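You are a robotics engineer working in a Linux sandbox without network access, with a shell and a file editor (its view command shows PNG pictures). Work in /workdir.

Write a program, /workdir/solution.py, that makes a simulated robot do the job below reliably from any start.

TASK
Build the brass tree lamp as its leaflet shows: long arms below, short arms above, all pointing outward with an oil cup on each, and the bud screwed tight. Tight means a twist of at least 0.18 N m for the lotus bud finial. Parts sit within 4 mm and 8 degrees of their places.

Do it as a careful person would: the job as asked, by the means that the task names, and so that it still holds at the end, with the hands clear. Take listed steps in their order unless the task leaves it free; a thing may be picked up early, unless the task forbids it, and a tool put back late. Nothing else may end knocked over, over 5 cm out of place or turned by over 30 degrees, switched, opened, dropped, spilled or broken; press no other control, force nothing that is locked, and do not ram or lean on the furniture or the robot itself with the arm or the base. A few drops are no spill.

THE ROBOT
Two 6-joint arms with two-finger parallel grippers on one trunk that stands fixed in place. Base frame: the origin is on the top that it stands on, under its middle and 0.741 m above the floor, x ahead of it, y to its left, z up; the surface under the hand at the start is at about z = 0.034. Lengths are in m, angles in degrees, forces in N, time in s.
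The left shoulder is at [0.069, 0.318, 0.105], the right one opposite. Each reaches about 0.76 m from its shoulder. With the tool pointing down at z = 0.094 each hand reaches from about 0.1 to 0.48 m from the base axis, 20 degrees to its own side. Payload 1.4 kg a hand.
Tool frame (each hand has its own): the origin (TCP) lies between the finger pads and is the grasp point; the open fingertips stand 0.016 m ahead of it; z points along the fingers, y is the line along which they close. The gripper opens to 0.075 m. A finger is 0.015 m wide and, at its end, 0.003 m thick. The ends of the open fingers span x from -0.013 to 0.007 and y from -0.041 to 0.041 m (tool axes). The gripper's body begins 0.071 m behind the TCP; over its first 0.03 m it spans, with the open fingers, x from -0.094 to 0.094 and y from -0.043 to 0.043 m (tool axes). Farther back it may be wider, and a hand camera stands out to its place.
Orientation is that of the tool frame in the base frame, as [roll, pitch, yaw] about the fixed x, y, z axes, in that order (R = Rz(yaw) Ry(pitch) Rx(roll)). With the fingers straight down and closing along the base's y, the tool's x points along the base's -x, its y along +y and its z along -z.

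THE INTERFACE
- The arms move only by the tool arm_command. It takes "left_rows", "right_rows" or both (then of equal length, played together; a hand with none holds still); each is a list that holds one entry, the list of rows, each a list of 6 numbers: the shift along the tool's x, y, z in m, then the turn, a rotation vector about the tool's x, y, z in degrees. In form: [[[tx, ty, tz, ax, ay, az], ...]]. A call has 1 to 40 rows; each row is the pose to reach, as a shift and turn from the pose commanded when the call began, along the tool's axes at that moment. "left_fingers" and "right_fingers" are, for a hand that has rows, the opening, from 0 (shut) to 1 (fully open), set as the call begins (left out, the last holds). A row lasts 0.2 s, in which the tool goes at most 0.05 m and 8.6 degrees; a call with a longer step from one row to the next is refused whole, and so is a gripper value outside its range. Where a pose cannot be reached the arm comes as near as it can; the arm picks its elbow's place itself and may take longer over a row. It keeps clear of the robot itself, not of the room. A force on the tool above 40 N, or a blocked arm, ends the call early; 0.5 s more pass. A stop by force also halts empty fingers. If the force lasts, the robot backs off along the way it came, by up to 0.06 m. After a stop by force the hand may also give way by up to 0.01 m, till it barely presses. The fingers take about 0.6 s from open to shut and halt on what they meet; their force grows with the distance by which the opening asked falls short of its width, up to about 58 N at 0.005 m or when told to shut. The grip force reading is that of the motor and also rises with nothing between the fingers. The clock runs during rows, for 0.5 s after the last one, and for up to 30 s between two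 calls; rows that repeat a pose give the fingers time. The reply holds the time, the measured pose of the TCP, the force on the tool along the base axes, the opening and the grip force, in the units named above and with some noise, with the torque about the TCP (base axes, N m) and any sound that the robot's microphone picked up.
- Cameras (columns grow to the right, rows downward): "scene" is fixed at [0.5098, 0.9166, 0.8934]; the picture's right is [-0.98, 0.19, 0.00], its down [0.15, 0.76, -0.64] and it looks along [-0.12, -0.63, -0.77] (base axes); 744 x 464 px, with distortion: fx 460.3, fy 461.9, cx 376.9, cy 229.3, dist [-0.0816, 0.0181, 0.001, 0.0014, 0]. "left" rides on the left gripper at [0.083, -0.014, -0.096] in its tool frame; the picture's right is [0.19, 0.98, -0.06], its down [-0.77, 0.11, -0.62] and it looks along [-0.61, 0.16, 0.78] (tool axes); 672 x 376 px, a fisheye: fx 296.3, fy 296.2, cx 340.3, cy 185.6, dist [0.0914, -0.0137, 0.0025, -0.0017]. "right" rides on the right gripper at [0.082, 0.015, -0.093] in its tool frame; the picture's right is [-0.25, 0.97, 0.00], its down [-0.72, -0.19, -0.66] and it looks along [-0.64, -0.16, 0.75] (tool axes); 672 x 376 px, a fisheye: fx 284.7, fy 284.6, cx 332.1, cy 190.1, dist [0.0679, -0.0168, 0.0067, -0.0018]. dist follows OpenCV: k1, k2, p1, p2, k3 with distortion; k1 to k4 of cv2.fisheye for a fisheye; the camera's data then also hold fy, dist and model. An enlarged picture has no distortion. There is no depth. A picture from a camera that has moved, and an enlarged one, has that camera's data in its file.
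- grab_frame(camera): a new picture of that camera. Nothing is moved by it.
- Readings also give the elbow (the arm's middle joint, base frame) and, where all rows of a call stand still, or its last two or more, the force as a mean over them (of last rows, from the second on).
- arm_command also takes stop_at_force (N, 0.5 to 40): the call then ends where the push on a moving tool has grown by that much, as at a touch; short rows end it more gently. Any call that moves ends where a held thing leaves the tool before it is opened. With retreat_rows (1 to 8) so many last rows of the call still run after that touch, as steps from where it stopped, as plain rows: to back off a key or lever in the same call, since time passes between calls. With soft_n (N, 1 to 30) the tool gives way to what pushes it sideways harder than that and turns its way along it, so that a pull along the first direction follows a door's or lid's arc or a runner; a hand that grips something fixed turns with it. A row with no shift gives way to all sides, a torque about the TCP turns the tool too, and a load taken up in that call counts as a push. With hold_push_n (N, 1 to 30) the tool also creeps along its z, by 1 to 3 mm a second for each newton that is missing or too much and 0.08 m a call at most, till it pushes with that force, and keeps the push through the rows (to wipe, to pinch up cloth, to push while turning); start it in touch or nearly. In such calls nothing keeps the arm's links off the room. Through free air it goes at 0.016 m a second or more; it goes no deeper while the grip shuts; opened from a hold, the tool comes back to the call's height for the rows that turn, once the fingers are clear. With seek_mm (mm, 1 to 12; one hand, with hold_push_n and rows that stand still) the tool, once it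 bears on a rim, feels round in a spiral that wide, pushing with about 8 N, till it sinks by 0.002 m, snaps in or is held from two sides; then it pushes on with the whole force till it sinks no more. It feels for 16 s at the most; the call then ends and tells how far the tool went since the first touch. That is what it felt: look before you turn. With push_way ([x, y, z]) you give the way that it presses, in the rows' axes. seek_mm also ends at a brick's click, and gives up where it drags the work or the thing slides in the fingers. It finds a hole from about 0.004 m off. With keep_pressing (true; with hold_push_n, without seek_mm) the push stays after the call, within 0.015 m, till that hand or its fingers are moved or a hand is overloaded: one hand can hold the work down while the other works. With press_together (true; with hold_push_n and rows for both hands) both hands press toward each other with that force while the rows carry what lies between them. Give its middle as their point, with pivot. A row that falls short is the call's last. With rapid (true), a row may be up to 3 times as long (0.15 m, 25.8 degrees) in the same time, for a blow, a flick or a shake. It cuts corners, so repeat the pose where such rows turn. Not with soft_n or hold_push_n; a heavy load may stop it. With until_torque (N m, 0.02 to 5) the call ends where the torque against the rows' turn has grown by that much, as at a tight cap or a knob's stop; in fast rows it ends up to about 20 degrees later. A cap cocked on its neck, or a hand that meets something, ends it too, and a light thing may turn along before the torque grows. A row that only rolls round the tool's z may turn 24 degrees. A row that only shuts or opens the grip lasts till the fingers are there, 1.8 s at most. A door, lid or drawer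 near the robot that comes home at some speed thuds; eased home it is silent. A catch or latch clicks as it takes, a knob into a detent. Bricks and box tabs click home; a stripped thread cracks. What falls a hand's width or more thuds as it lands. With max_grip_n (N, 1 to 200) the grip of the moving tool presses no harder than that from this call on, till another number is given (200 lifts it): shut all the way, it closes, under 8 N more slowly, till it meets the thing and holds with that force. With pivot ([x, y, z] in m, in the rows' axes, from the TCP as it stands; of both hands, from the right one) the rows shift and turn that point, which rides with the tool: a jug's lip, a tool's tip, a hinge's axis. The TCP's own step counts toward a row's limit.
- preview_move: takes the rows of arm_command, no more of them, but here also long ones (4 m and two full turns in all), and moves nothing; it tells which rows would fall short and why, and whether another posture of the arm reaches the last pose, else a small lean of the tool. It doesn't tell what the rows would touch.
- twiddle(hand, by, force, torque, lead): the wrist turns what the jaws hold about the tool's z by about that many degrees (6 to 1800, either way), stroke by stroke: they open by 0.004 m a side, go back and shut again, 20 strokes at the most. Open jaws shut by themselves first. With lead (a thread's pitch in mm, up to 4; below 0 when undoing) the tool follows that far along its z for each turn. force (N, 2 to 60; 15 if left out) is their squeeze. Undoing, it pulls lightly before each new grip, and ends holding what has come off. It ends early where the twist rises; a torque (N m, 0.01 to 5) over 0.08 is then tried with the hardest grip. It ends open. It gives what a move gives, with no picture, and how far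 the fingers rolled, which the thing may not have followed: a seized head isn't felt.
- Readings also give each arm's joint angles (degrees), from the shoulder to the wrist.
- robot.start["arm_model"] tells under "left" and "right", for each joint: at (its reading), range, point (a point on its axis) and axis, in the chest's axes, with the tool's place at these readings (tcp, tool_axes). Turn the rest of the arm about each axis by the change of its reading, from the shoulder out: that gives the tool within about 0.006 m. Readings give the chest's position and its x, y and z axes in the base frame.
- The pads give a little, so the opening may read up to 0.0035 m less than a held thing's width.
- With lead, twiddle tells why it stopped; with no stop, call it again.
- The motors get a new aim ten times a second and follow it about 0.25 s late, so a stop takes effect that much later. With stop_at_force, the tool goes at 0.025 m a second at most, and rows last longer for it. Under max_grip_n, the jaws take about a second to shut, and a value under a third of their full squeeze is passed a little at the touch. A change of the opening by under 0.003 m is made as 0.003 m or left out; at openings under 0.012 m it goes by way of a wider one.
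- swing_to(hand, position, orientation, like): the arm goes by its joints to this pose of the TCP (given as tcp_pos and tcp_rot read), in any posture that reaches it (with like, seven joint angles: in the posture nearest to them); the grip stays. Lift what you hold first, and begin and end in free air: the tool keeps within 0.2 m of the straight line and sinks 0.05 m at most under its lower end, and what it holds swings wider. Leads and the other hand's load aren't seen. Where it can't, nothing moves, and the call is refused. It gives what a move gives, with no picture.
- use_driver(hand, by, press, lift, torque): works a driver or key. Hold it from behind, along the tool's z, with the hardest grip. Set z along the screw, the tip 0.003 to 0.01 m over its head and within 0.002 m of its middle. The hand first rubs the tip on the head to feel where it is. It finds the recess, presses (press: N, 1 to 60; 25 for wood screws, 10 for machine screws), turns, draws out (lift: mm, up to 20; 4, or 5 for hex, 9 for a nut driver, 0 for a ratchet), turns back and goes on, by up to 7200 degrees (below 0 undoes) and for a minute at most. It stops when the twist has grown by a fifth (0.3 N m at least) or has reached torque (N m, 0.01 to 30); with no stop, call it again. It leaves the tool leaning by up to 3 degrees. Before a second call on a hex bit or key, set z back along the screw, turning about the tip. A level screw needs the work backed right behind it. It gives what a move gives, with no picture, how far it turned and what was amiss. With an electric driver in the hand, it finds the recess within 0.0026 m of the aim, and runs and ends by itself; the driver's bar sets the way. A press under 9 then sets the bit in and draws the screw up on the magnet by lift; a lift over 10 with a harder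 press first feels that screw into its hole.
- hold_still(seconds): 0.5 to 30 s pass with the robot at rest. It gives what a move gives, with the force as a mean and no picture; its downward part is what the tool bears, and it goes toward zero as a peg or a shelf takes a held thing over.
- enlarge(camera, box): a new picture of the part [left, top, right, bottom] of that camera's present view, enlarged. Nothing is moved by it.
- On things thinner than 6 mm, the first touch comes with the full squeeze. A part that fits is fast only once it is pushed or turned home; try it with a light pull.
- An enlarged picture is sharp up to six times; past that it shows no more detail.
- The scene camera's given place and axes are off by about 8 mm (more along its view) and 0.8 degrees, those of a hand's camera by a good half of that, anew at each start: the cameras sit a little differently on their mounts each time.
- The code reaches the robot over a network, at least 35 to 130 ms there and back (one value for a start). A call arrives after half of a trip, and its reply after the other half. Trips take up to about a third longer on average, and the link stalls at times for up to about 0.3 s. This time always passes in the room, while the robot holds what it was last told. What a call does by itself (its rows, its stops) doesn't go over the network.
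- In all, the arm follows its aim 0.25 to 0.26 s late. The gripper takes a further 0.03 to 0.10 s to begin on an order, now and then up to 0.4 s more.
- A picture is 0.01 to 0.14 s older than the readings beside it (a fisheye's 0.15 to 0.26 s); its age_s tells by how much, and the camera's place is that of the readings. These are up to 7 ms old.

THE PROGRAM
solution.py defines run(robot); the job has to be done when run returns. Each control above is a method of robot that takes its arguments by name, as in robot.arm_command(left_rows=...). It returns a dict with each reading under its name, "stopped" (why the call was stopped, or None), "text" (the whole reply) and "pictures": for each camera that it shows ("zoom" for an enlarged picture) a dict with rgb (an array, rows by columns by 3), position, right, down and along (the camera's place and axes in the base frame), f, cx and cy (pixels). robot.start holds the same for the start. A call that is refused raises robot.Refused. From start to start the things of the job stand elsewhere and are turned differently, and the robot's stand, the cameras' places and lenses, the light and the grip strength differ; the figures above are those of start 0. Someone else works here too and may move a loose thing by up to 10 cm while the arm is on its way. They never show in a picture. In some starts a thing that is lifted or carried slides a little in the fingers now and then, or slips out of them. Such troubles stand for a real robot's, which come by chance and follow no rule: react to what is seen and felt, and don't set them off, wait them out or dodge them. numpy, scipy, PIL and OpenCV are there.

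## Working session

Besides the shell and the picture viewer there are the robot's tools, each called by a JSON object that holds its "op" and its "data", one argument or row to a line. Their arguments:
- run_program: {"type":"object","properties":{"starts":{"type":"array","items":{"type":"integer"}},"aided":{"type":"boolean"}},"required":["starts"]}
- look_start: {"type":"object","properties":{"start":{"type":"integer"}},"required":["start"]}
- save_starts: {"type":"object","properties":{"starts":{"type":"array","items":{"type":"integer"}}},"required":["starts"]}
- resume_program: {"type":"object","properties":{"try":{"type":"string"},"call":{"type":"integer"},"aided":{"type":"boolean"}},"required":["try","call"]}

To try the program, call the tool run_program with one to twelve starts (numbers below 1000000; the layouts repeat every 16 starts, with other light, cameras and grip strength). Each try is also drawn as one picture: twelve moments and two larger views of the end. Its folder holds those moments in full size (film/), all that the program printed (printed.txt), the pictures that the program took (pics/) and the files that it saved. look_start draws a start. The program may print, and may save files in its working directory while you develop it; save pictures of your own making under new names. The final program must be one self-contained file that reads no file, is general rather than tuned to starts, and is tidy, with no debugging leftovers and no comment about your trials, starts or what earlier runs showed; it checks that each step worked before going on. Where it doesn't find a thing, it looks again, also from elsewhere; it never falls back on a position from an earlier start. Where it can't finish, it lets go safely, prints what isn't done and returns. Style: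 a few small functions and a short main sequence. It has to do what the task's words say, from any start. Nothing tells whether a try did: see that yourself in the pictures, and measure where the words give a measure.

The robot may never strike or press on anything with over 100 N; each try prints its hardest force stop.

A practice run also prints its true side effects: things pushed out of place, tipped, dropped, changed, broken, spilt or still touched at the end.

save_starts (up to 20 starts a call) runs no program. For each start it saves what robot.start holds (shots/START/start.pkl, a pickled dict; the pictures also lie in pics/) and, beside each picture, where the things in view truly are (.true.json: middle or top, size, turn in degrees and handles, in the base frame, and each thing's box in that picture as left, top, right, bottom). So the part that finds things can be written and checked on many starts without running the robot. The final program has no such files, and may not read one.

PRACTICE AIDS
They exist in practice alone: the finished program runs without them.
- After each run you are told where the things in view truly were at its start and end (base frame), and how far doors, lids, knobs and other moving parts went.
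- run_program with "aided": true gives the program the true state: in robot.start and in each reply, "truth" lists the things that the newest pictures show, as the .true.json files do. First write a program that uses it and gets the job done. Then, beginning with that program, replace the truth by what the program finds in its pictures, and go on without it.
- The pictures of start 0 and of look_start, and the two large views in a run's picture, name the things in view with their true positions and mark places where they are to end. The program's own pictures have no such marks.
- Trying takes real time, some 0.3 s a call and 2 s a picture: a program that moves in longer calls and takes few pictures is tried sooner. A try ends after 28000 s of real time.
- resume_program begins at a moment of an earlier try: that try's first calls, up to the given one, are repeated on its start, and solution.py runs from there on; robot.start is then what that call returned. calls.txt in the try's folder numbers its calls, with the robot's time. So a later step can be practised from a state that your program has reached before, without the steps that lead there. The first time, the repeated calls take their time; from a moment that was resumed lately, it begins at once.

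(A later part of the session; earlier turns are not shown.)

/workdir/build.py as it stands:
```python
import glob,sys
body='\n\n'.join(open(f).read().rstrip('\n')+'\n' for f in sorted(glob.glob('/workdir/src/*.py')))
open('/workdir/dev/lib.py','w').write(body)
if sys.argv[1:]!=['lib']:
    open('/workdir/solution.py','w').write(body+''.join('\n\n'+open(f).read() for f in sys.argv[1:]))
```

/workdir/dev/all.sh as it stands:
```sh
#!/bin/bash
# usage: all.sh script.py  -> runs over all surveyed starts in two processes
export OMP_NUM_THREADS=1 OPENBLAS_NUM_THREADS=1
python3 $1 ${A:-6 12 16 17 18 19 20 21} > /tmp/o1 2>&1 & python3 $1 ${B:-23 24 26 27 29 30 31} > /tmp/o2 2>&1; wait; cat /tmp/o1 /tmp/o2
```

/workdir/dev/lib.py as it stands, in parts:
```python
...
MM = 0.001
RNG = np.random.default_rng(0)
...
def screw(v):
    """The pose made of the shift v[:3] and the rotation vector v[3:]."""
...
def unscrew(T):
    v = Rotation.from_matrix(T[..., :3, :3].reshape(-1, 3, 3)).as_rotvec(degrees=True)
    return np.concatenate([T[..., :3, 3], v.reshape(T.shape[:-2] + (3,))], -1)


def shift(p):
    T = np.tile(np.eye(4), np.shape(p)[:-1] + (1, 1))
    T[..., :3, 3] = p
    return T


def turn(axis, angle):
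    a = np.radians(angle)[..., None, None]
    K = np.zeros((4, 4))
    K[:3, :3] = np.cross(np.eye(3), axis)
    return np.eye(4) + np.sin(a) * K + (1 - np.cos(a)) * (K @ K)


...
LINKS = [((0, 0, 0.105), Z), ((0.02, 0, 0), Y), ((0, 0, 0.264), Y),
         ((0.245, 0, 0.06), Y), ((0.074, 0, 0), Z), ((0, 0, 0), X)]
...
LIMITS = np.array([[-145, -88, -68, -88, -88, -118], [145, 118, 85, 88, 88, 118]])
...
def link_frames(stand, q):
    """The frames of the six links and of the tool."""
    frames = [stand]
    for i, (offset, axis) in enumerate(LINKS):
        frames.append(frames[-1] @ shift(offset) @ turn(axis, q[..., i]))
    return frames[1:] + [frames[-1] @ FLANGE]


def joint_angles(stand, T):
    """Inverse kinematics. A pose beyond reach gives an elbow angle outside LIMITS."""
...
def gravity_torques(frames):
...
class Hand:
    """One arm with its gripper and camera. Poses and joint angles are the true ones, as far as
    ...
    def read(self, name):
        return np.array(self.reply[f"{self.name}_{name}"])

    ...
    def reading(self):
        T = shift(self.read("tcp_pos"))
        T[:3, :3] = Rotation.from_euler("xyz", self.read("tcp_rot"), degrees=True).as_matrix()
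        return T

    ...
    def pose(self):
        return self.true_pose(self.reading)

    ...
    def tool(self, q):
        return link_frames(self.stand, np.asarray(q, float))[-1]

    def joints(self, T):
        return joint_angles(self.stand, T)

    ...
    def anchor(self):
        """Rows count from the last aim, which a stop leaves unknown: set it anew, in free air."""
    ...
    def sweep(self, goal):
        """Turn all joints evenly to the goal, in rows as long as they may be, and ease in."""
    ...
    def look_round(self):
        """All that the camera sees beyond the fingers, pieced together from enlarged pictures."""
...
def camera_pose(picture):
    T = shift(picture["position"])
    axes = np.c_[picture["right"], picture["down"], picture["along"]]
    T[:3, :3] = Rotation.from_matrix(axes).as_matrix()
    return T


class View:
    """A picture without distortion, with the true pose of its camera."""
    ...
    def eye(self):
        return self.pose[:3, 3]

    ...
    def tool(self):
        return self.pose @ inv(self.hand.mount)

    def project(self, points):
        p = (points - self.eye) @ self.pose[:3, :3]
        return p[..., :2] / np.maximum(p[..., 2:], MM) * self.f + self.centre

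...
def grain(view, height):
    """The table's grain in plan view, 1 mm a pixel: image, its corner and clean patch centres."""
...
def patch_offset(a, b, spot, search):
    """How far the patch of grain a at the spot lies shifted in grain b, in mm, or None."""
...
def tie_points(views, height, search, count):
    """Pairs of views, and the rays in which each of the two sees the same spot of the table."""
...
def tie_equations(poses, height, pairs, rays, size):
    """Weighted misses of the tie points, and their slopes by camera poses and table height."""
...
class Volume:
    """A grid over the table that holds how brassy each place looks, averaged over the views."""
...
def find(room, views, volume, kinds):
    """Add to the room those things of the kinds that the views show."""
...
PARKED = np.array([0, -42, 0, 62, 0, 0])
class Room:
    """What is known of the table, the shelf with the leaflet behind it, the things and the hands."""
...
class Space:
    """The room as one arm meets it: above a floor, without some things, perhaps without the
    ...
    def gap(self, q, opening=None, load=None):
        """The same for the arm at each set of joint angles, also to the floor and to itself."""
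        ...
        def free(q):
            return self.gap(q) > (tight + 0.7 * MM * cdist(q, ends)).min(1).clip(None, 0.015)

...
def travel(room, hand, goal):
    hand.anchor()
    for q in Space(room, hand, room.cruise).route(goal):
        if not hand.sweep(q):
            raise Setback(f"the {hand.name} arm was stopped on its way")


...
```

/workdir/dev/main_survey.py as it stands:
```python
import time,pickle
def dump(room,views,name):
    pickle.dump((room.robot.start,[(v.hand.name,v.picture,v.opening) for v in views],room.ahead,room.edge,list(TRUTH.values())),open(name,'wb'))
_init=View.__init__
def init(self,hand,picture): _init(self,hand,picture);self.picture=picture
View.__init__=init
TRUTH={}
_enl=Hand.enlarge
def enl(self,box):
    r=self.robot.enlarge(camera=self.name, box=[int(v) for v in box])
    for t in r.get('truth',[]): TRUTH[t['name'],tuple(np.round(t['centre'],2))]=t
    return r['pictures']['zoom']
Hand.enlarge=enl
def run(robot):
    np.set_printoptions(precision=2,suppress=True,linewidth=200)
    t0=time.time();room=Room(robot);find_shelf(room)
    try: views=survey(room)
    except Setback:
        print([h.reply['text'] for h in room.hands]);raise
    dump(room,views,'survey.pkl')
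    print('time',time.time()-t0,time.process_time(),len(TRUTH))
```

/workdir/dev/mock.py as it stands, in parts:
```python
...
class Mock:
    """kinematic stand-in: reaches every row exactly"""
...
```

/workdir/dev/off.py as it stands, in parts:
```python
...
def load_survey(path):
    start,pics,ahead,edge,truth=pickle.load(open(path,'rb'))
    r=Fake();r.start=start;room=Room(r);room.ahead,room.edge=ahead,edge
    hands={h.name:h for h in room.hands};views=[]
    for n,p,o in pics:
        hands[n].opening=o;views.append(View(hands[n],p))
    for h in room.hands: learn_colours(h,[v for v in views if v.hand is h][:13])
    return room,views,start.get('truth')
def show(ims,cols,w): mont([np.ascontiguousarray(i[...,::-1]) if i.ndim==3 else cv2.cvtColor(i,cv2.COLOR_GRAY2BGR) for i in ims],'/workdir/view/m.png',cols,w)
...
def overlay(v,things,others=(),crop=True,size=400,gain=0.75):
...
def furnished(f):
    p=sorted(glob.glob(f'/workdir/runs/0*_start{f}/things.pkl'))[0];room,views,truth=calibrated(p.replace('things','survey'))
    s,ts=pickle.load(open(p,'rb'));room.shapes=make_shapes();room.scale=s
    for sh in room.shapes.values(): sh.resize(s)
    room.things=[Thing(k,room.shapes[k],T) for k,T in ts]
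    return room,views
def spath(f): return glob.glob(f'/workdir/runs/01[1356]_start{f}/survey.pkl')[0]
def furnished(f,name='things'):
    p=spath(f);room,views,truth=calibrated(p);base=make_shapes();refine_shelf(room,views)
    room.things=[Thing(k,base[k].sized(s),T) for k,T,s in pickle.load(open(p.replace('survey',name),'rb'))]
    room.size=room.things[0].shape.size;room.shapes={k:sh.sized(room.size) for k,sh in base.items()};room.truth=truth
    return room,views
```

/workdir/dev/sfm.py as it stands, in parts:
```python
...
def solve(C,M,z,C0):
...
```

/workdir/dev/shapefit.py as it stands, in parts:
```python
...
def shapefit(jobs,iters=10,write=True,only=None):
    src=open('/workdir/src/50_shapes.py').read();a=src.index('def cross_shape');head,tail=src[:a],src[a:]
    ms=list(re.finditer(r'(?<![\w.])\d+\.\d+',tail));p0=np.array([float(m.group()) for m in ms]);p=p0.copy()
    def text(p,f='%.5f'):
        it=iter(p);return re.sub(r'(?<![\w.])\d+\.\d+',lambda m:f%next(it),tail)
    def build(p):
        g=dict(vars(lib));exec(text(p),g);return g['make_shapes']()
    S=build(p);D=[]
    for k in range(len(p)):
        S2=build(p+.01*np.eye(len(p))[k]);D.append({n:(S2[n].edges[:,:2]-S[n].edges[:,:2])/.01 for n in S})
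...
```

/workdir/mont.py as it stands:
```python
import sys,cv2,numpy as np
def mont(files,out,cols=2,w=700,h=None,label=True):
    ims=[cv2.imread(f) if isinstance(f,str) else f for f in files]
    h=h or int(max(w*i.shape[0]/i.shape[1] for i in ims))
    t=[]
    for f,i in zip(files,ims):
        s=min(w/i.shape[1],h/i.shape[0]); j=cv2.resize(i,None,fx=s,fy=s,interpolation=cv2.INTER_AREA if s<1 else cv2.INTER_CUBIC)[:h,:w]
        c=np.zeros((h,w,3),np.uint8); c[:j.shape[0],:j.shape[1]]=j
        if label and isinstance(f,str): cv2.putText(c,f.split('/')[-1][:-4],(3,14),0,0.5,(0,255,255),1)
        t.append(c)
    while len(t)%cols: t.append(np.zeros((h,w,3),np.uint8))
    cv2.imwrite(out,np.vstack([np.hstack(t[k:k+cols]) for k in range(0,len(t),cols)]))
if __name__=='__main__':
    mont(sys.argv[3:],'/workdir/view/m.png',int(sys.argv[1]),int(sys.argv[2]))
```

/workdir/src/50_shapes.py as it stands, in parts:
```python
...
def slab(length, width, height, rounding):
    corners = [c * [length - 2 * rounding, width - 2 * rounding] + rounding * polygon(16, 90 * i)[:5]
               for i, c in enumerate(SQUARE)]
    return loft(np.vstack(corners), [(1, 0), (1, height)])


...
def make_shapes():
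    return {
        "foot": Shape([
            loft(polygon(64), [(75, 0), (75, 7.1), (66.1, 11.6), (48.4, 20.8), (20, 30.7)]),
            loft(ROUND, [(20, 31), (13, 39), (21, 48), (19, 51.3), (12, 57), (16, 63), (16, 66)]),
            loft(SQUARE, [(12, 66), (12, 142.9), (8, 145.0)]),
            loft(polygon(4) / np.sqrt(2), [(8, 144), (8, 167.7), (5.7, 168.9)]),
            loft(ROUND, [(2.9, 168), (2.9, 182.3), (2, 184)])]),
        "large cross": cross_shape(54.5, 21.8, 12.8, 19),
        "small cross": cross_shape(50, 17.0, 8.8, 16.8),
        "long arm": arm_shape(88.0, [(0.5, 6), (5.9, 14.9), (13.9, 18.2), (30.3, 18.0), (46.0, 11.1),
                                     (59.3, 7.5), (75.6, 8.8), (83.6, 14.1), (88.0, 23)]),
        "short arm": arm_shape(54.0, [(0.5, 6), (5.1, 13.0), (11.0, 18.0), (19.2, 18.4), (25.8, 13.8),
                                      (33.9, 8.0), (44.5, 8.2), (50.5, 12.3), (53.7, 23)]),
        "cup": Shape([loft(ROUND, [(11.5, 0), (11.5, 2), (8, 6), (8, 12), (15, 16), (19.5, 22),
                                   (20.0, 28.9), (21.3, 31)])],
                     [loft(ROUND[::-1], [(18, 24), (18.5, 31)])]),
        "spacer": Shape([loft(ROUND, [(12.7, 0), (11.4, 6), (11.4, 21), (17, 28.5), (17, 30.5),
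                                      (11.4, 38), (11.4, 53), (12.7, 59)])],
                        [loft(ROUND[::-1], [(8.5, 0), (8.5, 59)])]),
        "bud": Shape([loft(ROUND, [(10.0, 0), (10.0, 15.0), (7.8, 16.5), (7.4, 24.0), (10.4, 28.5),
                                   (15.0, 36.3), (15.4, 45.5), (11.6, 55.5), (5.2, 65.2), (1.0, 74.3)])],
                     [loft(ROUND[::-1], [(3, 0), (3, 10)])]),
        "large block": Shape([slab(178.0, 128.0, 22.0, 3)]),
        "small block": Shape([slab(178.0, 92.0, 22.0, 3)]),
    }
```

```bash
cd /workdir/dev; cat > a.py <<'E'
from off import *
room,views=furnished(16,'big');h=room.hands[0];ims=[]
P=pickle.load(open('../runs/016_start16/x.pkl','rb'))
for i in (3,5,9,11):
    v=View(h,P[i]);ims.append(overlay(v,room.things,crop=False))
show(ims,4,400)
print(views[11].reading@h.bracket[:,3]*1e3, camera_pose(P[3])[:3,:3],(views[11].reading@h.bracket)[:3,:3])
E
python3 a.py
```

```text
[ 514.8  425.5  402.5 1000. ] [[ 0.82 -0.32  0.47]
 [-0.19 -0.93 -0.3 ]
 [ 0.54  0.16 -0.83]] [[ 0.82 -0.32  0.48]
 [-0.18 -0.93 -0.31]
 [ 0.54  0.17 -0.82]]
```

View /workdir/view/m.png

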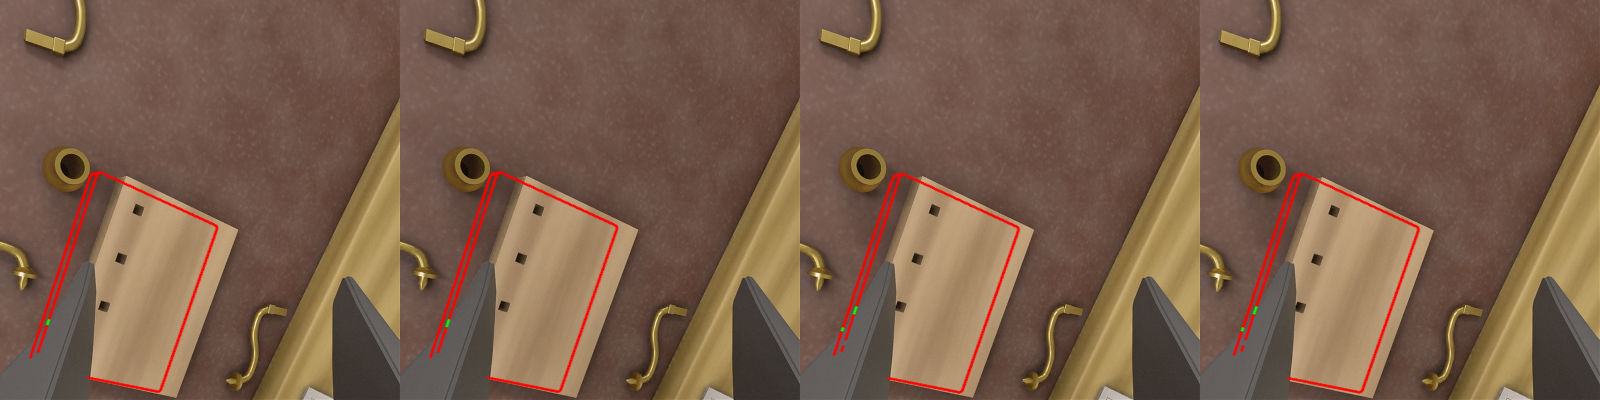

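```bash
cd /workdir/dev; cat >> off.py <<'E'
from scipy.optimize import least_squares
def resect(room,views,v,G=None,search=45):
    P0=v.pose;G=G or [grain(w,room.height) for w in views]
    for search in (search,8):
        g=grain(v,room.height);A=[];B=[]
        for w,gj in zip(views,G):
            if w is not v:
                for spot in sorted(g[2]&gj[2]):
                    try: o=patch_offset(gj,g,np.array(spot),search)
                    except Exception: o=None
                    if o is not None: A.append([*np.array(spot)*MM,room.height]);B.append(v.project(np.array([*(spot+o)*MM,room.height])))
        A=np.array(A);B=np.array(B)
        if len(A)<5: v.pose=P0;return None
        def r(x): v.pose=P0@screw(x*[1e-3,1e-3,1e-3,1,1,1]);return (v.project(A)-B).ravel()
        s=least_squares(r,np.zeros(6),loss='soft_l1');s=least_squares(r,s.x,loss='cauchy');r(s.x)
    P=v.pose;v.pose=P0
    return P,len(A),np.median(np.abs(s.fun)),A
E
cat > a.py <<'E'
from off import *
room,views=furnished(16,'big');h=room.hands[0];ims=[]
P=pickle.load(open('../runs/016_start16/x.pkl','rb'));del views[11];G=[grain(w,room.height) for w in views]
for i in (0,3,6,9,12):
    v=View(h,P[i]);r=resect(room,views,v,G)
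    if r: print(i,joint_angles(h.nominal,v.reading).round(),r[1],round(r[2],2),(r[0]-v.pose)[:3,3]*1e3,unscrew(r[0]@inv(v.pose))[3:],r[3].mean(0))
    ims.append(overlay(v,room.things,crop=False))
print([(t['name'][:5],t['centre']) for t in room.truth[:1]],room.things[0].pose[:3,3]*1e3,room.height)
k=np.r_[[1e3]*3,[1]*15,[1e3]*3,[1]*3]
for f in (6,12,16,17,18,19,20,21,23,24,26,27,29,30,31):
    hh,_,E=pickle.load(open(spath(f).replace('survey','poses'),'rb'));print(f,(E[0]*k)[[0,1,2,3,4,6,7,8,9,10,11]].round(1),(E[1]*k)[[0,1,2,3,4,6,7,8,9,10,11]].round(1))
E
python3 a.py
```

```text
0 [ 17.   4. -25.  83.   4. 101.] 421 0.13 [-1.87  0.91 -0.08] [-0.12 -0.08  0.41] [0.55 0.38 0.  ]
3 [ -3.  41. -66.  80.  27. 104.] 170 0.14 [-15.93   6.02  -4.17] [-0.31  0.64  0.71] [0.72 0.46 0.  ]
6 [ 17.   4. -26.  83.   5. 101.] 413 0.13 [-0.05  0.36 -0.04] [ 0.    0.16 -0.06] [0.53 0.37 0.  ]
9 [ -3.  37. -58.  76.  27. 104.] 165 0.14 [-12.41   4.57  -3.22] [-0.32  0.42  0.52] [0.72 0.46 0.  ]
12 [ 40.  44. -71.  81.  27. 104.] 123 0.08 [-18.69   1.13  -5.02] [-0.75  1.17  0.67] [0.51 0.76 0.  ]
[('lamp ', [0.319, 0.349, 0.085])] [303.88 352.52  -0.4 ] 0.0003205925404966794
6 [-1.9  1.4  1.8  0.  -0.9 -0.1  0.1  0.7 -0.7 -0.4  1. ] [ 2.2 -1.1 -2.  -0.  -0.6 -0.5 -0.4  0.6  1.1  0.5  2.3]
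12 [-2.5 -0.4  2.7  0.  -1.  -0.7  0.3 -0.4 -0.6 -0.  -0.5] [ 5.7  0.2 -1.3 -0.1 -1.2 -0.4  0.4 -0.5  3.2 -0.9 -1.6]
16 [ 8.7  2.8 -1.7  0.5 -0.9  1.4  0.4  0.3  5.  -2.1 -1.5] [-7.8 -3.4  0.7  0.  -1.2  0.8  0.4 -0.4 -0.8  0.   3.1]
17 [ 0.9  1.   0.2  0.2 -1.   0.2  0.4 -0.3 -1.9 -2.   0.5] [ 0.9 -0.  -0.8 -0.1 -1.  -0.3  0.3 -0.2 -1.  -0.7  0.1]
18 [-1.4  2.9 -0.8 -0.1 -0.7  0.4  0.  -0.9  1.7 -1.1 -1.7] [ 2.6 -2.2  0.7 -0.1 -1.1 -1.1  0.4 -0.3  1.8  3.6 -1. ]
19 [ 1.5  0.3 -0.8  0.  -0.8 -0.1  0.  -0.3  0.3  0.4  1.3] [-0.3 -0.3  1.2  0.  -1.2  0.2  0.4  0.2 -1.1 -0.2  2. ]
20 [ 1.9  2.  -1.6 -0.1 -1.   0.4  0.6 -0.5  3.4  0.9 -1.6] [ 0.5 -3.   0.6 -0.2 -0.8 -0.3 -0.2 -0.1  1.1  3.7 -0.4]
21 [-9.2 -1.3  1.  -0.2 -0.1 -1.9 -0.6  0.2 -6.1  1.3  0.6] [ 9.7  0.8 -2.1  0.1 -0.9 -0.8  0.4  0.1  2.6 -2.7 -0.4]
23 [-7.5  1.7  1.7  0.  -0.6 -0.8  0.2 -0.6 -4.4 -0.5  1.8] [ 8.3 -1.4 -1.7  0.2 -0.9 -1.5  0.1 -0.5  2.   1.6 -0.6]
24 [-5.   0.4  1.3  0.2 -0.6 -1.2  0.1 -0.2 -3.4  1.5 -3. ] [ 5.8  0.4 -1.4  0.  -0.7 -0.4 -0.  -0.   0.3 -0.7 -0.5]
26 [ 0.8  0.  -0.1 -0.  -0.7 -0.2 -0.3 -0.1 -0.2  0.4 -0.8] [ 1.2 -0.7 -0.   0.  -0.8  0.2  0.  -0.3  0.8 -0.5  1.8]
27 [-0.   0.5  0.   0.2 -0.7  0.6 -0.1 -0.   1.5 -2.   3.7] [ 1.8  0.8  0.1 -0.3 -1.4 -0.8  0.7 -0.2  2.   1.7 -1.8]
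29 [-0.8  2.3  2.   0.  -0.9 -0.2  0.1  0.4 -0.  -0.2 -3.6] [ 1.9 -1.2 -1.7 -0.  -1.3 -0.2  0.5 -0.7  1.6  1.  -3.9]
30 [ 4.1  0.8 -1.1 -0.  -1.2  0.6  0.3 -0.2  0.3 -0.1 -2.2] [-2.1 -1.2  2.5  0.  -1.3  0.2  0.1  0.1 -2.7  0.8 -0. ]
31 [-5.2  3.2  1.1 -0.1 -1.  -0.7  0.4 -0.2 -1.8  0.8 -1.8] [ 6.9 -2.5 -1.   0.1 -1.4 -1.   0.2  0.1  1.7  2.7  0.2]
```

```bash
cd /workdir; cat > dev/main_x.py <<'E'
def run(robot):
    room=Room(robot);find_shelf(room);LIMITS[0,2]=-74
    for hand in room.hands:
        hand.anchor();hand.sweep(hand.q + [0, -12, -12, 10, 0, 0]);hand.sweep([hand.q[0], *PARKED[1:]])
    views=[]
    for h,n,lo,hi in zip(room.hands,(30,14),(-75,0),(50,75)):
        q=RNG.uniform([lo,10,-73,20,-50,-112],[hi,80,-25,84,50,112],(20000,6));C=h.tool(q)@h.mount
        hit=C[:,:3,3]-C[:,:3,2]*C[:,2:3,3]/C[:,2:3,2]
        q=q[(C[:,2,2]<-.8)&(np.abs(C[:,2,3]-.34)<.06)&(hit@room.ahead<room.edge-.08)&(hit@room.ahead>room.edge-.5)&(hit[:,1]<.7)][:400]
        q=q[Space(room,h,room.cruise).gap(q)>.02];goals=[q[np.abs(q[:,2]-a).argmin()] for a in np.linspace(-73,-25,n)]
        while goals:
            try: travel(room,h,goals.pop(np.abs(goals-h.q).sum(1).argmin()));views.append(h.look_round())
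            except Setback as e: print(e)
        travel(room,h,PARKED)
    dump(room,views,'extra.pkl')
E
python3 build.py dev/main_survey.py dev/main_x.py; cd dev; cat > a.py <<'E'
from mock import *
Hand.look_round=lambda h:print(h.q.round(),end='')
exec(open('main_x.py').read());dump=lambda *a:0
for f in (16,21):
    room,views,_=load_survey(spath(f))
    def find_shelf(r): r.ahead,r.edge=room.ahead,room.edge
    run(Mock(room.robot.start))
E
python3 a.py | tail -c 600
```

```text
 -47.   21.  -26.   81.  -43. -101.][ -2.  22. -27.  66.  38.  94.][ 23.  26. -29.  62.  38. 111.][  5.  43. -59.  76.  48.  91.][  5.  43. -59.  76.  48.  91.][ 43.  18. -30.  76.  26.  79.][ 51.  22. -39.  74.  18.  85.][ 37.  25. -32.  64.  25.  96.][ 32.  18. -26.  81.  36. 100.][ 35.  32. -48.  80.  33.  81.][ 35.  32. -48.  80.  33.  81.][ 64.  38. -55.  79.  36.  85.][ 64.  38. -58.  74.  11.  99.][ 50.  40. -61.  81.  19.  98.][ 50.  40. -61.  81.  19.  98.][ 50.  40. -61.  81.  19.  98.][ 50.  40. -61.  81.  19.  98.][ 68.  22. -36.  83.  11. 108.][  72.   38.  -51.   67.  -40. -108.]
```

{"op": "run_program", "data": {
  "starts": [16,21],
  "aided": true
}}

```text
start 16: the program ran to its end; ended at 130 s after 191 calls; force stops 0; side effects: none; picture: runs/017_start16/film.png
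truly, at the start (base frame, m): lamp foot middle [0.319, 0.349, 0.085], turned 19.0 degrees; large cross middle [0.415, 0.595, 0.009], turned 20.0 degrees; long lamp arm middle [0.628, 0.572, 0.006], turned 69.0 degrees; oil cup middle [0.475, 0.224, 0.014], turned -151.0 degrees; long lamp arm middle [0.616, 0.156, 0.006], turned 148.0 degrees; oil cup middle [0.417, 0.186, 0.014], turned -111.0 degrees; long lamp arm middle [0.745, 0.245, 0.006], turned -116.0 degrees; oil cup middle [0.373, 0.519, 0.014], turned -30.0 degrees; long lamp arm middle [0.513, 0.407, 0.006], turned -26.0 degrees; oil cup middle [0.437, 0.307, 0.014], turned 30.0 degrees; small cross middle [0.526, -0.016, 0.009], turned 84.0 degrees; short lamp arm middle [0.536, 0.101, 0.006], turned -119.0 degrees; oil cup middle [0.358, 0.135, 0.014], turned 150.0 degrees; short lamp arm middle [0.417, 0.088, 0.006], turned -34.0 degrees; oil cup middle [0.207, 0.055, 0.014], turned -95.0 degrees; short lamp arm middle [0.218, -0.166, 0.006], turned 58.0 degrees
truly, at the end (base frame, m): lamp foot middle [0.319, 0.349, 0.085], turned 19.0 degrees; large cross middle [0.415, 0.595, 0.009], turned 20.0 degrees; long lamp arm middle [0.628, 0.572, 0.006], turned 69.0 degrees; oil cup middle [0.475, 0.224, 0.014], turned -151.0 degrees; long lamp arm middle [0.616, 0.156, 0.006], turned 148.0 degrees; oil cup middle [0.417, 0.186, 0.014], turned -111.0 degrees; long lamp arm middle [0.745, 0.245, 0.006], turned -116.0 degrees; oil cup middle [0.373, 0.519, 0.014], turned -30.0 degrees; long lamp arm middle [0.513, 0.407, 0.006], turned -26.0 degrees; oil cup middle [0.437, 0.307, 0.014], turned 30.0 degrees; small cross middle [0.526, -0.016, 0.009], turned 84.0 degrees; short lamp arm middle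 [0.536, 0.101, 0.006], turned -119.0 degrees; oil cup middle [0.358, 0.135, 0.014], turned 150.0 degrees; short lamp arm middle [0.417, 0.088, 0.006], turned -34.0 degrees; oil cup middle [0.207, 0.055, 0.014], turned -95.0 degrees; short lamp arm middle [0.218, -0.166, 0.006], turned 58.0 degrees

start 21: the program ran to its end; ended at 122 s after 192 calls; force stops 0; side effects: none; picture: runs/017_start21/film.png
truly, at the start (base frame, m): lamp foot middle [0.36, 0.15, 0.078], turned -143.0 degrees; large cross middle [0.563, 0.406, 0.003], turned 148.0 degrees; long lamp arm middle [0.555, 0.337, 0.0], turned 52.0 degrees; oil cup middle [0.768, 0.348, 0.007], turned 174.0 degrees; long lamp arm middle [0.451, 0.197, 0.0], turned 137.0 degrees; oil cup middle [0.428, 0.344, 0.007], turned 118.0 degrees; long lamp arm middle [0.6, 0.516, 0.0], turned 177.0 degrees; oil cup middle [0.181, 0.267, 0.007], turned -123.0 degrees; long lamp arm middle [0.518, 0.079, 0.0], turned -112.0 degrees; oil cup middle [0.705, 0.44, 0.007], turned -16.0 degrees; small cross middle [0.078, 0.167, 0.003], turned 140.0 degrees; short lamp arm middle [0.451, -0.055, 0.0], turned -111.0 degrees; oil cup middle [0.156, 0.031, 0.007], turned 94.0 degrees; short lamp arm middle [0.377, -0.165, 0.0], turned 167.0 degrees; oil cup middle [0.352, -0.022, 0.007], turned -33.0 degrees; short lamp arm middle [0.287, -0.214, 0.0], turned 62.0 degrees
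truly, at the end (base frame, m): lamp foot middle [0.36, 0.15, 0.078], turned -143.0 degrees; large cross middle [0.563, 0.406, 0.003], turned 148.0 degrees; long lamp arm middle [0.555, 0.337, 0.0], turned 52.0 degrees; oil cup middle [0.768, 0.348, 0.007], turned 174.0 degrees; long lamp arm middle [0.451, 0.197, 0.0], turned 137.0 degrees; oil cup middle [0.428, 0.344, 0.007], turned 118.0 degrees; long lamp arm middle [0.6, 0.516, 0.0], turned 177.0 degrees; oil cup middle [0.181, 0.267, 0.007], turned -123.0 degrees; long lamp arm middle [0.518, 0.079, 0.0], turned -112.0 degrees; oil cup middle [0.705, 0.44, 0.007], turned -16.0 degrees; small cross middle [0.078, 0.167, 0.003], turned 140.0 degrees; short lamp arm middle [0.451, -0.055, 0.0], turned -111.0 degrees; oil cup middle [0.156, 0.031, 0.007], turned 94.0 degrees; short lamp arm middle [0.377, -0.165, 0.0], turned 167.0 degrees; oil cup middle [0.352, -0.022, 0.007], turned -33.0 degrees; short lamp arm middle [0.287, -0.214, 0.0], turned 62.0 degrees
```

```bash
cd /workdir; python3 - <<'E'
p='/workdir/src/50_shapes.py';s=open(p).read()
s=s.replace("slab(178.0, 128.0, 22.0, 3)","slab(180, 124, 24.0, 0.5)").replace("slab(178.0, 92.0, 22.0, 3)","slab(180, 90, 24.0, 0.5)")
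open(p,'w').write(s)
E
python3 build.py lib; cd dev; cat > t_free.py <<'E'
from off import *
f=int(sys.argv[1]);room,views=furnished(f,'big');hands={h.name:h for h in room.hands}
for n,p,o in pickle.load(open(f'../runs/017_start{f}/extra.pkl','rb'))[1]:
    v=View(hands[n],p)
    if norm(v.eye-views[-1].eye)>.003: views.append(v)
P0=np.array([v.pose for v in views]);N=len(views);size=6*N+1;h=room.height
w=np.tile([1/.01]*3+[1/1.5]*3,N)
for search,patches in ((45,4),(12,6),(4,10)):
    pairs,rays=tie_points(views,h,search,patches)
    for _ in range(25):
        P=np.array([v.pose for v in views]);J,r=tie_equations(P,h,pairs,rays,size);J=J[:,:-1]
        step=-np.linalg.solve((J.T@J).toarray()+np.diag(w*w),J.T@r+w*w*unscrew(inv(P0)@P).ravel())
        for i,v in enumerate(views): v.pose=v.pose@screw(step[6*i:6*i+6])
cnt=np.bincount(pairs.ravel(),minlength=N);good=[v for v,c in zip(views,cnt) if c>30];print(cnt)
A=[];B=[];d=room.things[0].pose[:3,3]-room.truth[0]['centre']
vol=Volume(room,good[::2],np.array([-.1,-.5]),np.array([.9,.8]));find(room,good[::2],vol,8*['cup']+['large cross','small cross'])
for t in room.truth:
    if 'arm' not in t['name']:
        c=np.array(t['centre']);m=min(room.things,key=lambda x:norm((x.pose[:3,3]-c-d)[:2]))
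        if norm((m.pose[:3,3]-c-d)[:2])<.02: A.append(m.pose[:2,3]@[1,1j]);B.append(c[:2]@[1,1j])
A=np.array(A);B=np.array(B);(k,o),*_=np.linalg.lstsq(np.c_[A,A*0+1],B);print(abs(k),np.degrees(np.angle(k)),o*1e3,np.abs(k*A+o-B)*1e3)
out=[]
for v in good:
    T=v.pose.copy();T[2,3]-=h;T[:3,3]*=abs(k);T=shift([o.real,o.imag,room.truth[0]['foot_top_z'][0]])@turn(Z,np.degrees(np.angle(k)))@T
    out.append((v.hand.name,v.reading,T))
pickle.dump((out,{x.name:(x.bracket,x.nominal) for x in room.hands}),open(f'../runs/017_start{f}/free.pkl','wb'))
E
time A=16 B=21 ./all.sh t_free.py
```

```text
[318 354 254 263 254 301 110 255 335 214 251  38 179 124 257 264   0  60  12  10 297 309 303 182 242 195 275 270 301 270 256 279 286 325 192  39  40  38  39 261 323 292 250 270 253 292 318 311 167]
1.0007202612406771 -0.7421775025523283 (9.986123144673023+1.0825181229891094j) [0.97 0.33 0.42 0.6  0.33 0.26 0.22 0.22]
[268 316 335 317 133 163 295 287 288 172 234 358 116 137  21  62 274 380 312 313 301 317 273 285 331  37 315 288 266 363 350 344 317 254 210 288 200 193 165 282 355 316 320 361 302 349 381 234 358]
1.0019558643035764 1.5964618923918523 (-4.888456656498125-1.3654492767302j) [0.97 0.62 0.56 0.16 0.37 0.05 0.77 0.37 0.17]
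real	0m35.630s
user	1m7.348s
sys	0m2.174s
```

```bash
cd /workdir/dev; cat > a.py <<'E'
from off import *
np.set_printoptions(precision=1)
for f in (16,21):
    out,H=pickle.load(open(f'../runs/017_start{f}/free.pkl','rb'));E=pickle.load(open(spath(f).replace('survey','poses'),'rb'))[2]
    br,nom=H['left'];R=np.array([o[1] for o in out if o[0]=='left']);T=np.array([o[2] for o in out if o[0]=='left'])@inv(br@screw(E[0][18:]))
    qr=joint_angles(nom,R);qt=joint_angles(nom,T)
    for i in np.argsort(-qr[:,2])[::1 if f==16 else 2]:
        Rz=turn(Z,-qr[i,0])[:3,:3]
        print(qr[i].round().astype(int),qt[i]-qr[i],Rz@(T[i]-R[i])[:3,3]*1e3,Rz@unscrew(T[i]@inv(R[i]))[3:])
E
python3 a.py
```

```text
[-86 -40  23  66  42  95] [ 8.2 -1.   3.2 -0.9 -6.3  7.2] [ -7.8  14.3 -22.5] [-1.5  5.7 -0.1]
[   7  -31   22   79  -36 -101] [-0.8  3.4 -0.2  1.2 -1.  -2.9] [ 5.3 -4.1 -8. ] [-1.7  6.2  1.1]
[-27 -12  17  51  56 102] [ 2.3  3.4 -1.   0.7 -2.3  1.9] [  9.2   9.5 -16.9] [-1.5  4.6  0.1]
[ -85  -37   17   63   -9 -100] [ 8.2  0.9  1.5  5.6 -6.4  4.8] [-12.3  15.3 -24.8] [-2.   6.9  0.4]
[-19 -35  16  78 -30 -50] [ 2.7  3.4  0.2  3.2 -2.1  1. ] [ 1.9  3.4 -9.8] [-1.6  6.3  1. ]
[  15   13   -4   25  -47 -107] [-0.1  4.6 -4.5  5.3 -1.1 -2.1] [ 11.4  -1.6 -15.3] [-1.8  6.8 -0.1]
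[-54   4 -16  83 -26 -80] [ 3.3  3.3 -1.5  6.  -1.3  1.6] [ -4.4  15.4 -12.3] [-1.1  7.   1.6]
[ 33   4 -20  78 -20 -80] [-1.4  3.1 -2.2  3.9 -1.3 -3.6] [ -1.3 -11.8  -8.8] [-2.5  6.1  1.2]
[ 66  22 -26  84 -44 -88] [-1.9  1.2 -0.2  2.2 -2.3 -5.3] [ -4.4 -16.   -1.3] [-2.7  7.   1.5]
[ 17   4 -26  83   4 101] [-0.6  3.8 -3.1  4.9 -1.4 -2.5] [ -1.6  -7.6 -17.3] [-2.4  5.4  1. ]
[-59  15 -27  83 -24 -95] [ 3.1  3.3 -1.9  6.4 -1.2  1.4] [ -6.2  17.6 -15.4] [-1.1  7.2  1.6]
[   0   18  -27   65  -15 -108] [ 0.5  5.1 -5.9  6.4 -1.3 -1.4] [  3.3   1.4 -15.6] [-1.9  6.1  1. ]
[-98  16 -30  56  16  94] [ 3.2 -0.4  4.4  3.1 -3.2  1.3] [-14.6  17.7 -38. ] [-1.6  7.4  0.1]
[ -5  26 -31  60  40  95] [ 0.9  6.  -7.9  7.6 -1.8 -1.1] [  6.2   4.3 -18.8] [-2.   4.9  0.7]
[-17  18 -34  80 -16 -95] [ 1.4  5.2 -5.7  6.6 -1.3 -0.7] [  1.8   6.7 -14.1] [-1.5  6.3  1.4]
[-71  22 -34  80 -31 -76] [ 3.2  2.8 -1.3  7.1 -1.4  1.7] [ -8.8  19.8 -16.2] [-1.1  7.6  1.4]
[  -4   23  -38   66   -5 -110] [ 0.8  5.8 -7.2  7.3 -1.5 -1.1] [  2.9   3.4 -19.6] [-1.9  5.9  0.8]
[   4   30  -39   80  -39 -108] [ 0.6  5.5 -7.4  7.6 -1.4 -1.7] [ 3.3  2.4 -8.8] [-1.7  6.7  1.4]
[ 18  27 -41  80 -28 -76] [-0.1  5.3 -7.1  6.9 -1.4 -2.4] [ 0.8 -4.4 -7.7] [-2.1  6.4  1.4]
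[ 20  30 -45  80 -29 -87] [-0.2  5.1 -7.   7.1 -1.4 -2.4] [-0.6 -4.8 -8.9] [-2.1  6.5  1.2]
[-79  30 -46  69 -47 -68] [ 3.   3.2 -2.   9.1 -2.   2.5] [ -6.9  21.1 -20.3] [-1.1  8.3  0.6]
[-67  27 -47  78  12 111] [ 2.9  2.6 -0.8  4.7 -2.1  1.1] [ -9.2  17.9 -28.4] [-1.5  6.7  0.9]
[ 10  40 -54  72  40 108] [  0.2  13.  -22.4  16.   -2.   -2. ] [  8.5  -1.4 -18.8] [-2.5  5.3  0.6]
[ 14  42 -57  68  34 106] [  0.1  11.4 -19.1  14.5  -1.9  -2. ] [  7.5  -3.  -21.5] [-2.5  5.7  0.4]
[ -5  44 -61  79  35 105] [  0.8   9.1 -14.7  11.9  -2.1  -1.2] [  4.6   2.7 -18.7] [-2.4  5.6  0.7]
[ 28  44 -62  69  23 112] [ -0.2   8.8 -14.   12.2  -1.6  -2.5] [  3.   -5.6 -24.6] [-2.6  6.   0.7]
[ -3  42 -68  81  27 104] [ 0.8  6.  -8.3  8.6 -2.2 -1.4] [  2.9   2.5 -21.1] [-2.5  5.8  0.7]
[ -42  -35   29   53  -43 -109] [-6.5 -4.7  2.2 -7.2  6.1 -5.2] [ -5.7 -14.4  12.7] [ 0.8 -6.4  0.7]
[   7  -31   22   78  -36 -102] [ 0.6 -4.7  1.6 -2.1  0.9  1.8] [-7.9  3.4  5.3] [ 1.5 -6.2 -0.4]
[ 25 -41   9  77   2 105] [ 6.7 -3.9 -0.2 -2.4 -4.   5.3] [-10.2   9.6  21.9] [ 1.6 -6.3  0.1]
[ -43    4  -17   81   -8 -105] [-3.6 -3.6  3.3 -5.6  2.9 -2.2] [  2.6 -14.4  11.4] [ 1.5 -5.8 -0.4]
[ 17   4 -26  83   3 101] [ 1.2 -4.7  4.2 -5.1  0.   1.7] [-3.9  7.4 16. ] [ 1.  -5.5 -0.2]
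[   0   18  -27   66  -16 -107] [-0.5 -5.9  7.2 -6.9  1.4  0.6] [-7.  -0.3 13.5] [ 1.5 -5.7 -0.2]
[ -5  27 -31  60  40  95] [-0.9 -6.1  8.2 -7.2  1.1  0.1] [-10.2  -5.5  14.2] [ 0.9 -5.1 -0.3]
[-71  23 -36  81 -31 -76] [-3.7 -2.1  2.9 -7.9  3.5 -2.9] [ 11.7 -20.7   4.8] [ 1.9 -5.8  0.1]
[  1  29 -40  70 -34 -90] [-0.3 -6.7  9.9 -8.7  1.3  0.6] [-6.8  0.1  8.3] [ 1.4 -5.9  0. ]
[ 18  27 -42  81 -28 -77] [ 0.9 -6.6  9.5 -7.9  0.7  1.7] [-4.4  8.8  5.6] [ 1.3 -5.7 -0.1]
[ 20  29 -44  80 -30 -88] [ 0.8 -6.7  9.9 -8.1  0.7  1.7] [-5.2  7.7  6.4] [ 1.3 -5.7 -0.2]
[   4   39  -56   64  -20 -102] [ 0.5 -5.6 10.1 -9.5  1.3  0.8] [ 2.9  7.6 10.4] [ 1.4 -5.3  0.9]
[ 27  42 -59  67  24 112] [ 1.  -4.6  8.7 -8.9  0.3  0.9] [ 2.9 10.1 11.5] [ 0.8 -4.5  0.5]
[ 31  36 -61  72  20 104] [  0.9 -10.3  18.3 -14.1   0.8   0.9] [-7.7  9.7 13.4] [ 1.2 -5.7  0.8]
```

```bash
cd /workdir/dev; python3 - <<'E'
s=open('t_free.py').read()
s=s.replace("P0=np.array([v.pose","""ref=[v for v in views if v.hand.joints(v.tool)[2]>-45];G=[grain(w,room.height) for w in ref]
for v in views:
    if v not in ref and (r:=resect(room,ref,v,G)): v.pose=r[0]
P0=np.array([v.pose""")
open('t_free.py','w').write(s)
s=open('a.py').read()
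s=s.replace("[::1 if f==16 else 2]","[-11:]")
open('a.py','w').write(s)
E
A=16 B=21 ./all.sh t_free.py; python3 a.py
```

```text
[323 365 299 322 278 299 110 252 338 270 309 259 175 123 253 266   0  60  12  10 305 337 302 185 300 236 310 297 298 275 250 323 330 345 246 176 181 152 239 265 329 342 298 323 296 326 355 326 164]
1.0003841434191403 -0.7488803424843169 (10.07894005019433+1.0600137126238616j) [0.79 0.26 0.32 0.44 0.21 0.04 0.12 0.15]
[264 317 331 321 128 168 294 280 298 172 236 355 112 137  21  62 268 365 316 309 301 322 267 285 328  37 317 290 266 363 351 340 322 256 208 283 202 189 166 279 351 321 321 374 291 337 386 230 353]
1.0010874663524456 1.624280601364704 (-5.080569186377172-1.6526364054378042j) [0.52 0.75 0.81 0.1  0.03 0.18 0.52 0.61 0.62]
[  -4   23  -38   66   -5 -110] [ 0.8  5.8 -7.3  7.3 -1.5 -1.1] [  3.    3.4 -19.7] [-1.9  5.9  0.8]
[   4   30  -39   80  -39 -108] [ 0.6  5.5 -7.5  7.6 -1.4 -1.7] [ 3.4  2.5 -8.9] [-1.7  6.7  1.4]
[ 18  27 -41  80 -28 -76] [-0.1  5.4 -7.2  7.  -1.4 -2.4] [ 0.9 -4.4 -7.7] [-2.1  6.4  1.4]
[ 20  30 -45  80 -29 -87] [-0.2  5.1 -6.9  7.1 -1.4 -2.4] [-0.7 -4.9 -9. ] [-2.1  6.5  1.2]
[-79  30 -46  69 -47 -68] [ 3.   3.2 -2.1  9.2 -2.   2.5] [ -7.   21.  -20.3] [-1.1  8.4  0.6]
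[-67  27 -47  78  12 111] [ 2.9  2.5 -0.6  4.6 -2.1  1.1] [ -9.4  17.9 -28.4] [-1.5  6.7  0.9]
[ 10  40 -54  72  40 108] [ 0.9  5.1 -7.2  8.7 -1.9 -1.8] [ -5.7   4.9 -23.3] [-2.4  5.4  1.2]
[ 14  42 -57  68  34 106] [ 0.9  5.4 -7.9  9.3 -1.9 -1.8] [ -6.6   4.4 -25.7] [-2.5  5.8  1. ]
[ -5  44 -61  79  35 105] [ 1.2  5.2 -7.6  9.  -2.  -1.4] [-10.1   7.2 -23.3] [-2.4  5.8  1.4]
[ 28  44 -62  69  23 112] [ 0.8  4.6 -6.4  8.7 -1.8 -2. ] [-10.2   4.  -28.5] [-2.6  6.1  1.3]
[ -3  42 -68  81  27 104] [ 1.3  4.5 -6.3  8.4 -2.  -1.5] [-11.3   7.1 -26. ] [-2.5  5.9  1.4]
[  1  29 -40  70 -34 -90] [-0.3 -6.8 10.  -8.8  1.3  0.6] [-6.7  0.3  8.1] [ 1.3 -5.9  0. ]
[-82  23 -41  56 -25 -69] [-3.9  0.4 -0.9 -5.2  4.9 -1.1] [ 13.9 -23.5  12.9] [ 1.8 -5.3  0.7]
[ 18  27 -42  81 -28 -77] [ 0.9 -6.6  9.5 -7.9  0.7  1.7] [-4.2  8.9  5.5] [ 1.3 -5.7 -0.1]
[ -7  29 -43  67 -16 -98] [-0.5 -6.7  9.7 -8.6  1.7  0.3] [-5.1 -0.2 13.3] [ 1.4 -5.6  0.4]
[ 20  29 -44  80 -30 -88] [ 0.8 -6.7  9.9 -8.2  0.7  1.6] [-5.   7.6  6.3] [ 1.3 -5.7 -0.2]
[ 10  40 -52  71  40 108] [ 0.4 -5.4  9.5 -9.3  0.7  0.7] [-1.9  4.7 10.1] [ 0.9 -4.7  0.4]
[   4   39  -56   64  -20 -102] [ 0.5 -5.7 10.2 -9.6  1.3  0.7] [ 3.   7.6 10.2] [ 1.4 -5.3  0.9]
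[ 14  42 -57  68  34 106] [  0.9  -8.6  15.4 -12.5  -0.    0.7] [-6.9  8.7 10.6] [ 0.4 -5.4  0.5]
[ 27  42 -59  67  24 112] [ 0.9 -4.8  9.1 -9.1  0.4  0.9] [ 2.5  9.7 11.4] [ 0.9 -4.5  0.6]
[ -5  43 -59  77  35 105] [ 0.1 -5.1  9.6 -9.3  1.   0.4] [3.  2.9 9.1] [ 1.1 -4.6  0.3]
[ 31  36 -61  72  20 104] [  0.5 -11.   19.7 -14.9   1.4   0.9] [-9.2  7.4 14.1] [ 1.6 -5.9  0.9]
```

```bash
cd /workdir/dev; cat > a.py <<'E'
from off import *
np.set_printoptions(precision=2)
def jac(F):
    p=F[-1][...,:3,3];cols=[]
    for i,(_,ax) in enumerate(LINKS):
        a=F[i][...,:3,:3]@ax;cols.append(np.concatenate([np.cross(a,p-F[i][...,:3,3]),a],-1))
    return np.stack(cols,-1)
def model(x,qr,nom,kind):
    F=link_frames(nom,qr);q1=qr+x[6:12]+np.r_[0,x[12:16],0]*gravity_torques(F)
    if 'r' not in kind: F=link_frames(nom,q1)
    w=np.radians(x[3:6]);tw=np.concatenate([x[:3]*MM+(np.cross(w,F[-1][:,:3,3]-nom[:3,3]) if 'p' not in kind else 0*qr[:,:3]),w+0*qr[:,:3]],1)
    J=jac(F);dq=np.degrees(np.linalg.solve(J,tw[...,None])[...,0])
    if 'e' in kind:
        T=nom@screw(x[:6]*[MM,MM,MM,1,1,1])@inv(nom)@F[-1];dq=joint_angles(nom,T)-(qr if 'r' in kind else q1)
    if 'd' in kind: dq=np.degrees((J.swapaxes(1,2)@np.linalg.solve(J@J.swapaxes(1,2)+(x[22]/300)**2*np.eye(6),tw[...,None]))[...,0])
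    else:
        n=np.abs(dq).max(1) if 'm' in kind else norm(dq,axis=1);dq=dq*np.minimum(1,x[22]/n)[:,None]
    return link_frames(nom,q1+dq)[-1]
for f in (16,21):
  out,H=pickle.load(open(f'../runs/017_start{f}/free.pkl','rb'))
  for name in ('left',):
    br,nom=H[name];R=np.array([o[1] for o in out if o[0]==name]);T=np.array([o[2] for o in out if o[0]==name]);qr=joint_angles(nom,R)
    for kind in ('m','n','rm','rn','em','en','d','rd','pm','prm'):
        def res(x): return np.r_[(unscrew(inv(model(x,qr,nom,kind)@br@screw(x[16:22]*[MM,MM,MM,1,1,1]))@T)*[2e3,2e3,2e3,10,10,10]).ravel(),x[16:22]*[.2,.2,.2,2,2,2],x[5]]
        x0=np.zeros(23);x0[0]=10*(1 if f==16 else -1);x0[12:16]=.05,.05,.3,.6;x0[22]=9
        s=least_squares(res,x0,loss='soft_l1');r=s.fun[:-7].reshape(-1,6)
        print(f,kind,round(s.cost,1),s.x[:12],s.x[22])
E
python3 a.py
```

```text
16 m 63.3 [23.8   2.76 -3.39  0.55 -0.99 -0.79  1.51  0.42  0.48  5.21 -2.05 -1.53] 8.378296824322604
16 n 68.7 [23.9   2.74 -3.56  0.55 -0.99 -0.77  1.49  0.43  0.42  5.25 -2.06 -1.53] 9.960362869681287
16 rm 39.2 [25.93  1.78 -4.5   0.49 -1.31 -0.73  1.5   0.55  0.14  5.41 -2.02 -1.53] 8.630725478250604
16 rn 49.5 [25.96  1.83 -4.01  0.5  -1.31 -0.73  1.5   0.5   0.23  5.34 -2.02 -1.53] 10.72181619411517
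16 em 127.9 [23.7   2.33 -4.91  0.53 -0.93 -0.76  1.5   0.38  0.53  5.45 -2.06 -1.49] 7.993103595856952
16 en 135.5 [23.82  2.34 -5.01  0.54 -0.94 -0.74  1.48  0.38  0.46  5.49 -2.06 -1.49] 9.651691052561132
16 d 232.3 [23.25  2.43 -1.24  0.53 -0.99  0.07  0.82  0.24  0.86  5.27 -2.12 -1.37] 4.179567320503912
16 rd 203.9 [25.49  1.33 -3.8   0.46 -1.3   0.04  0.92  0.47  0.29  5.75 -2.08 -1.35] 4.021278834799886
16 pm 279.8 [19.25 -0.72  2.44  0.38 -0.96 -0.37  1.    0.06  2.47  4.69 -1.88 -1.61] 7.586068121475622
16 prm 285.9 [19.4  -1.79  5.61  0.33 -1.35 -0.4   1.03  0.02  2.7   4.39 -1.82 -1.6 ] 8.245234572009135
21 m 190.9 [-21.78  -2.52   5.3   -0.09  -0.38  -1.3    1.05  -0.49   1.31  -6.55   1.22   0.69] 8.609661487681633
21 n 188.3 [-21.84  -2.58   4.55  -0.11  -0.41  -1.29   1.04  -0.33   1.03  -6.33   1.22   0.7 ] 11.755904212681209
21 rm 159.4 [-19.33  -2.61   3.22  -0.2   -0.73  -1.32   1.04  -0.33   0.04  -5.7    1.33   0.73] 8.791298255784676
21 rn 156.8 [-19.35  -2.64   2.15  -0.23  -0.75  -1.3    1.02  -0.17  -0.59  -5.42   1.33   0.73] 12.182848139822863
21 em 211.6 [-22.16  -2.09   2.71  -0.18  -0.27  -1.62   1.32  -0.48  -0.05  -5.95   1.29   0.71] 8.974756863038902
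21 en 222.4 [-22.13  -2.41   1.37  -0.17  -0.27  -1.75   1.48  -0.31  -0.32  -5.67   1.27   0.72] 12.27664219780003
21 d 352.3 [-23.48  -3.04   0.99  -0.2   -0.29  -1.97   1.77  -0.15  -1.07  -5.48   1.31   0.74] 11.14066277058788
21 rd 335.5 [-20.64  -2.75  -1.62  -0.3   -0.63  -3.77   3.52  -0.05  -2.51  -4.61   1.43   0.74] 10.461955867241377
21 pm 267.8 [-24.44  -2.31  10.17  -0.22  -0.35  -0.26   0.02  -0.83   1.86  -7.16   1.34   0.7 ] 8.090768721829948
21 prm 261.9 [-23.07  -2.19  10.43  -0.3   -0.69  -0.31  -0.01  -0.83   0.94  -6.36   1.44   0.66] 8.27171621755509
```

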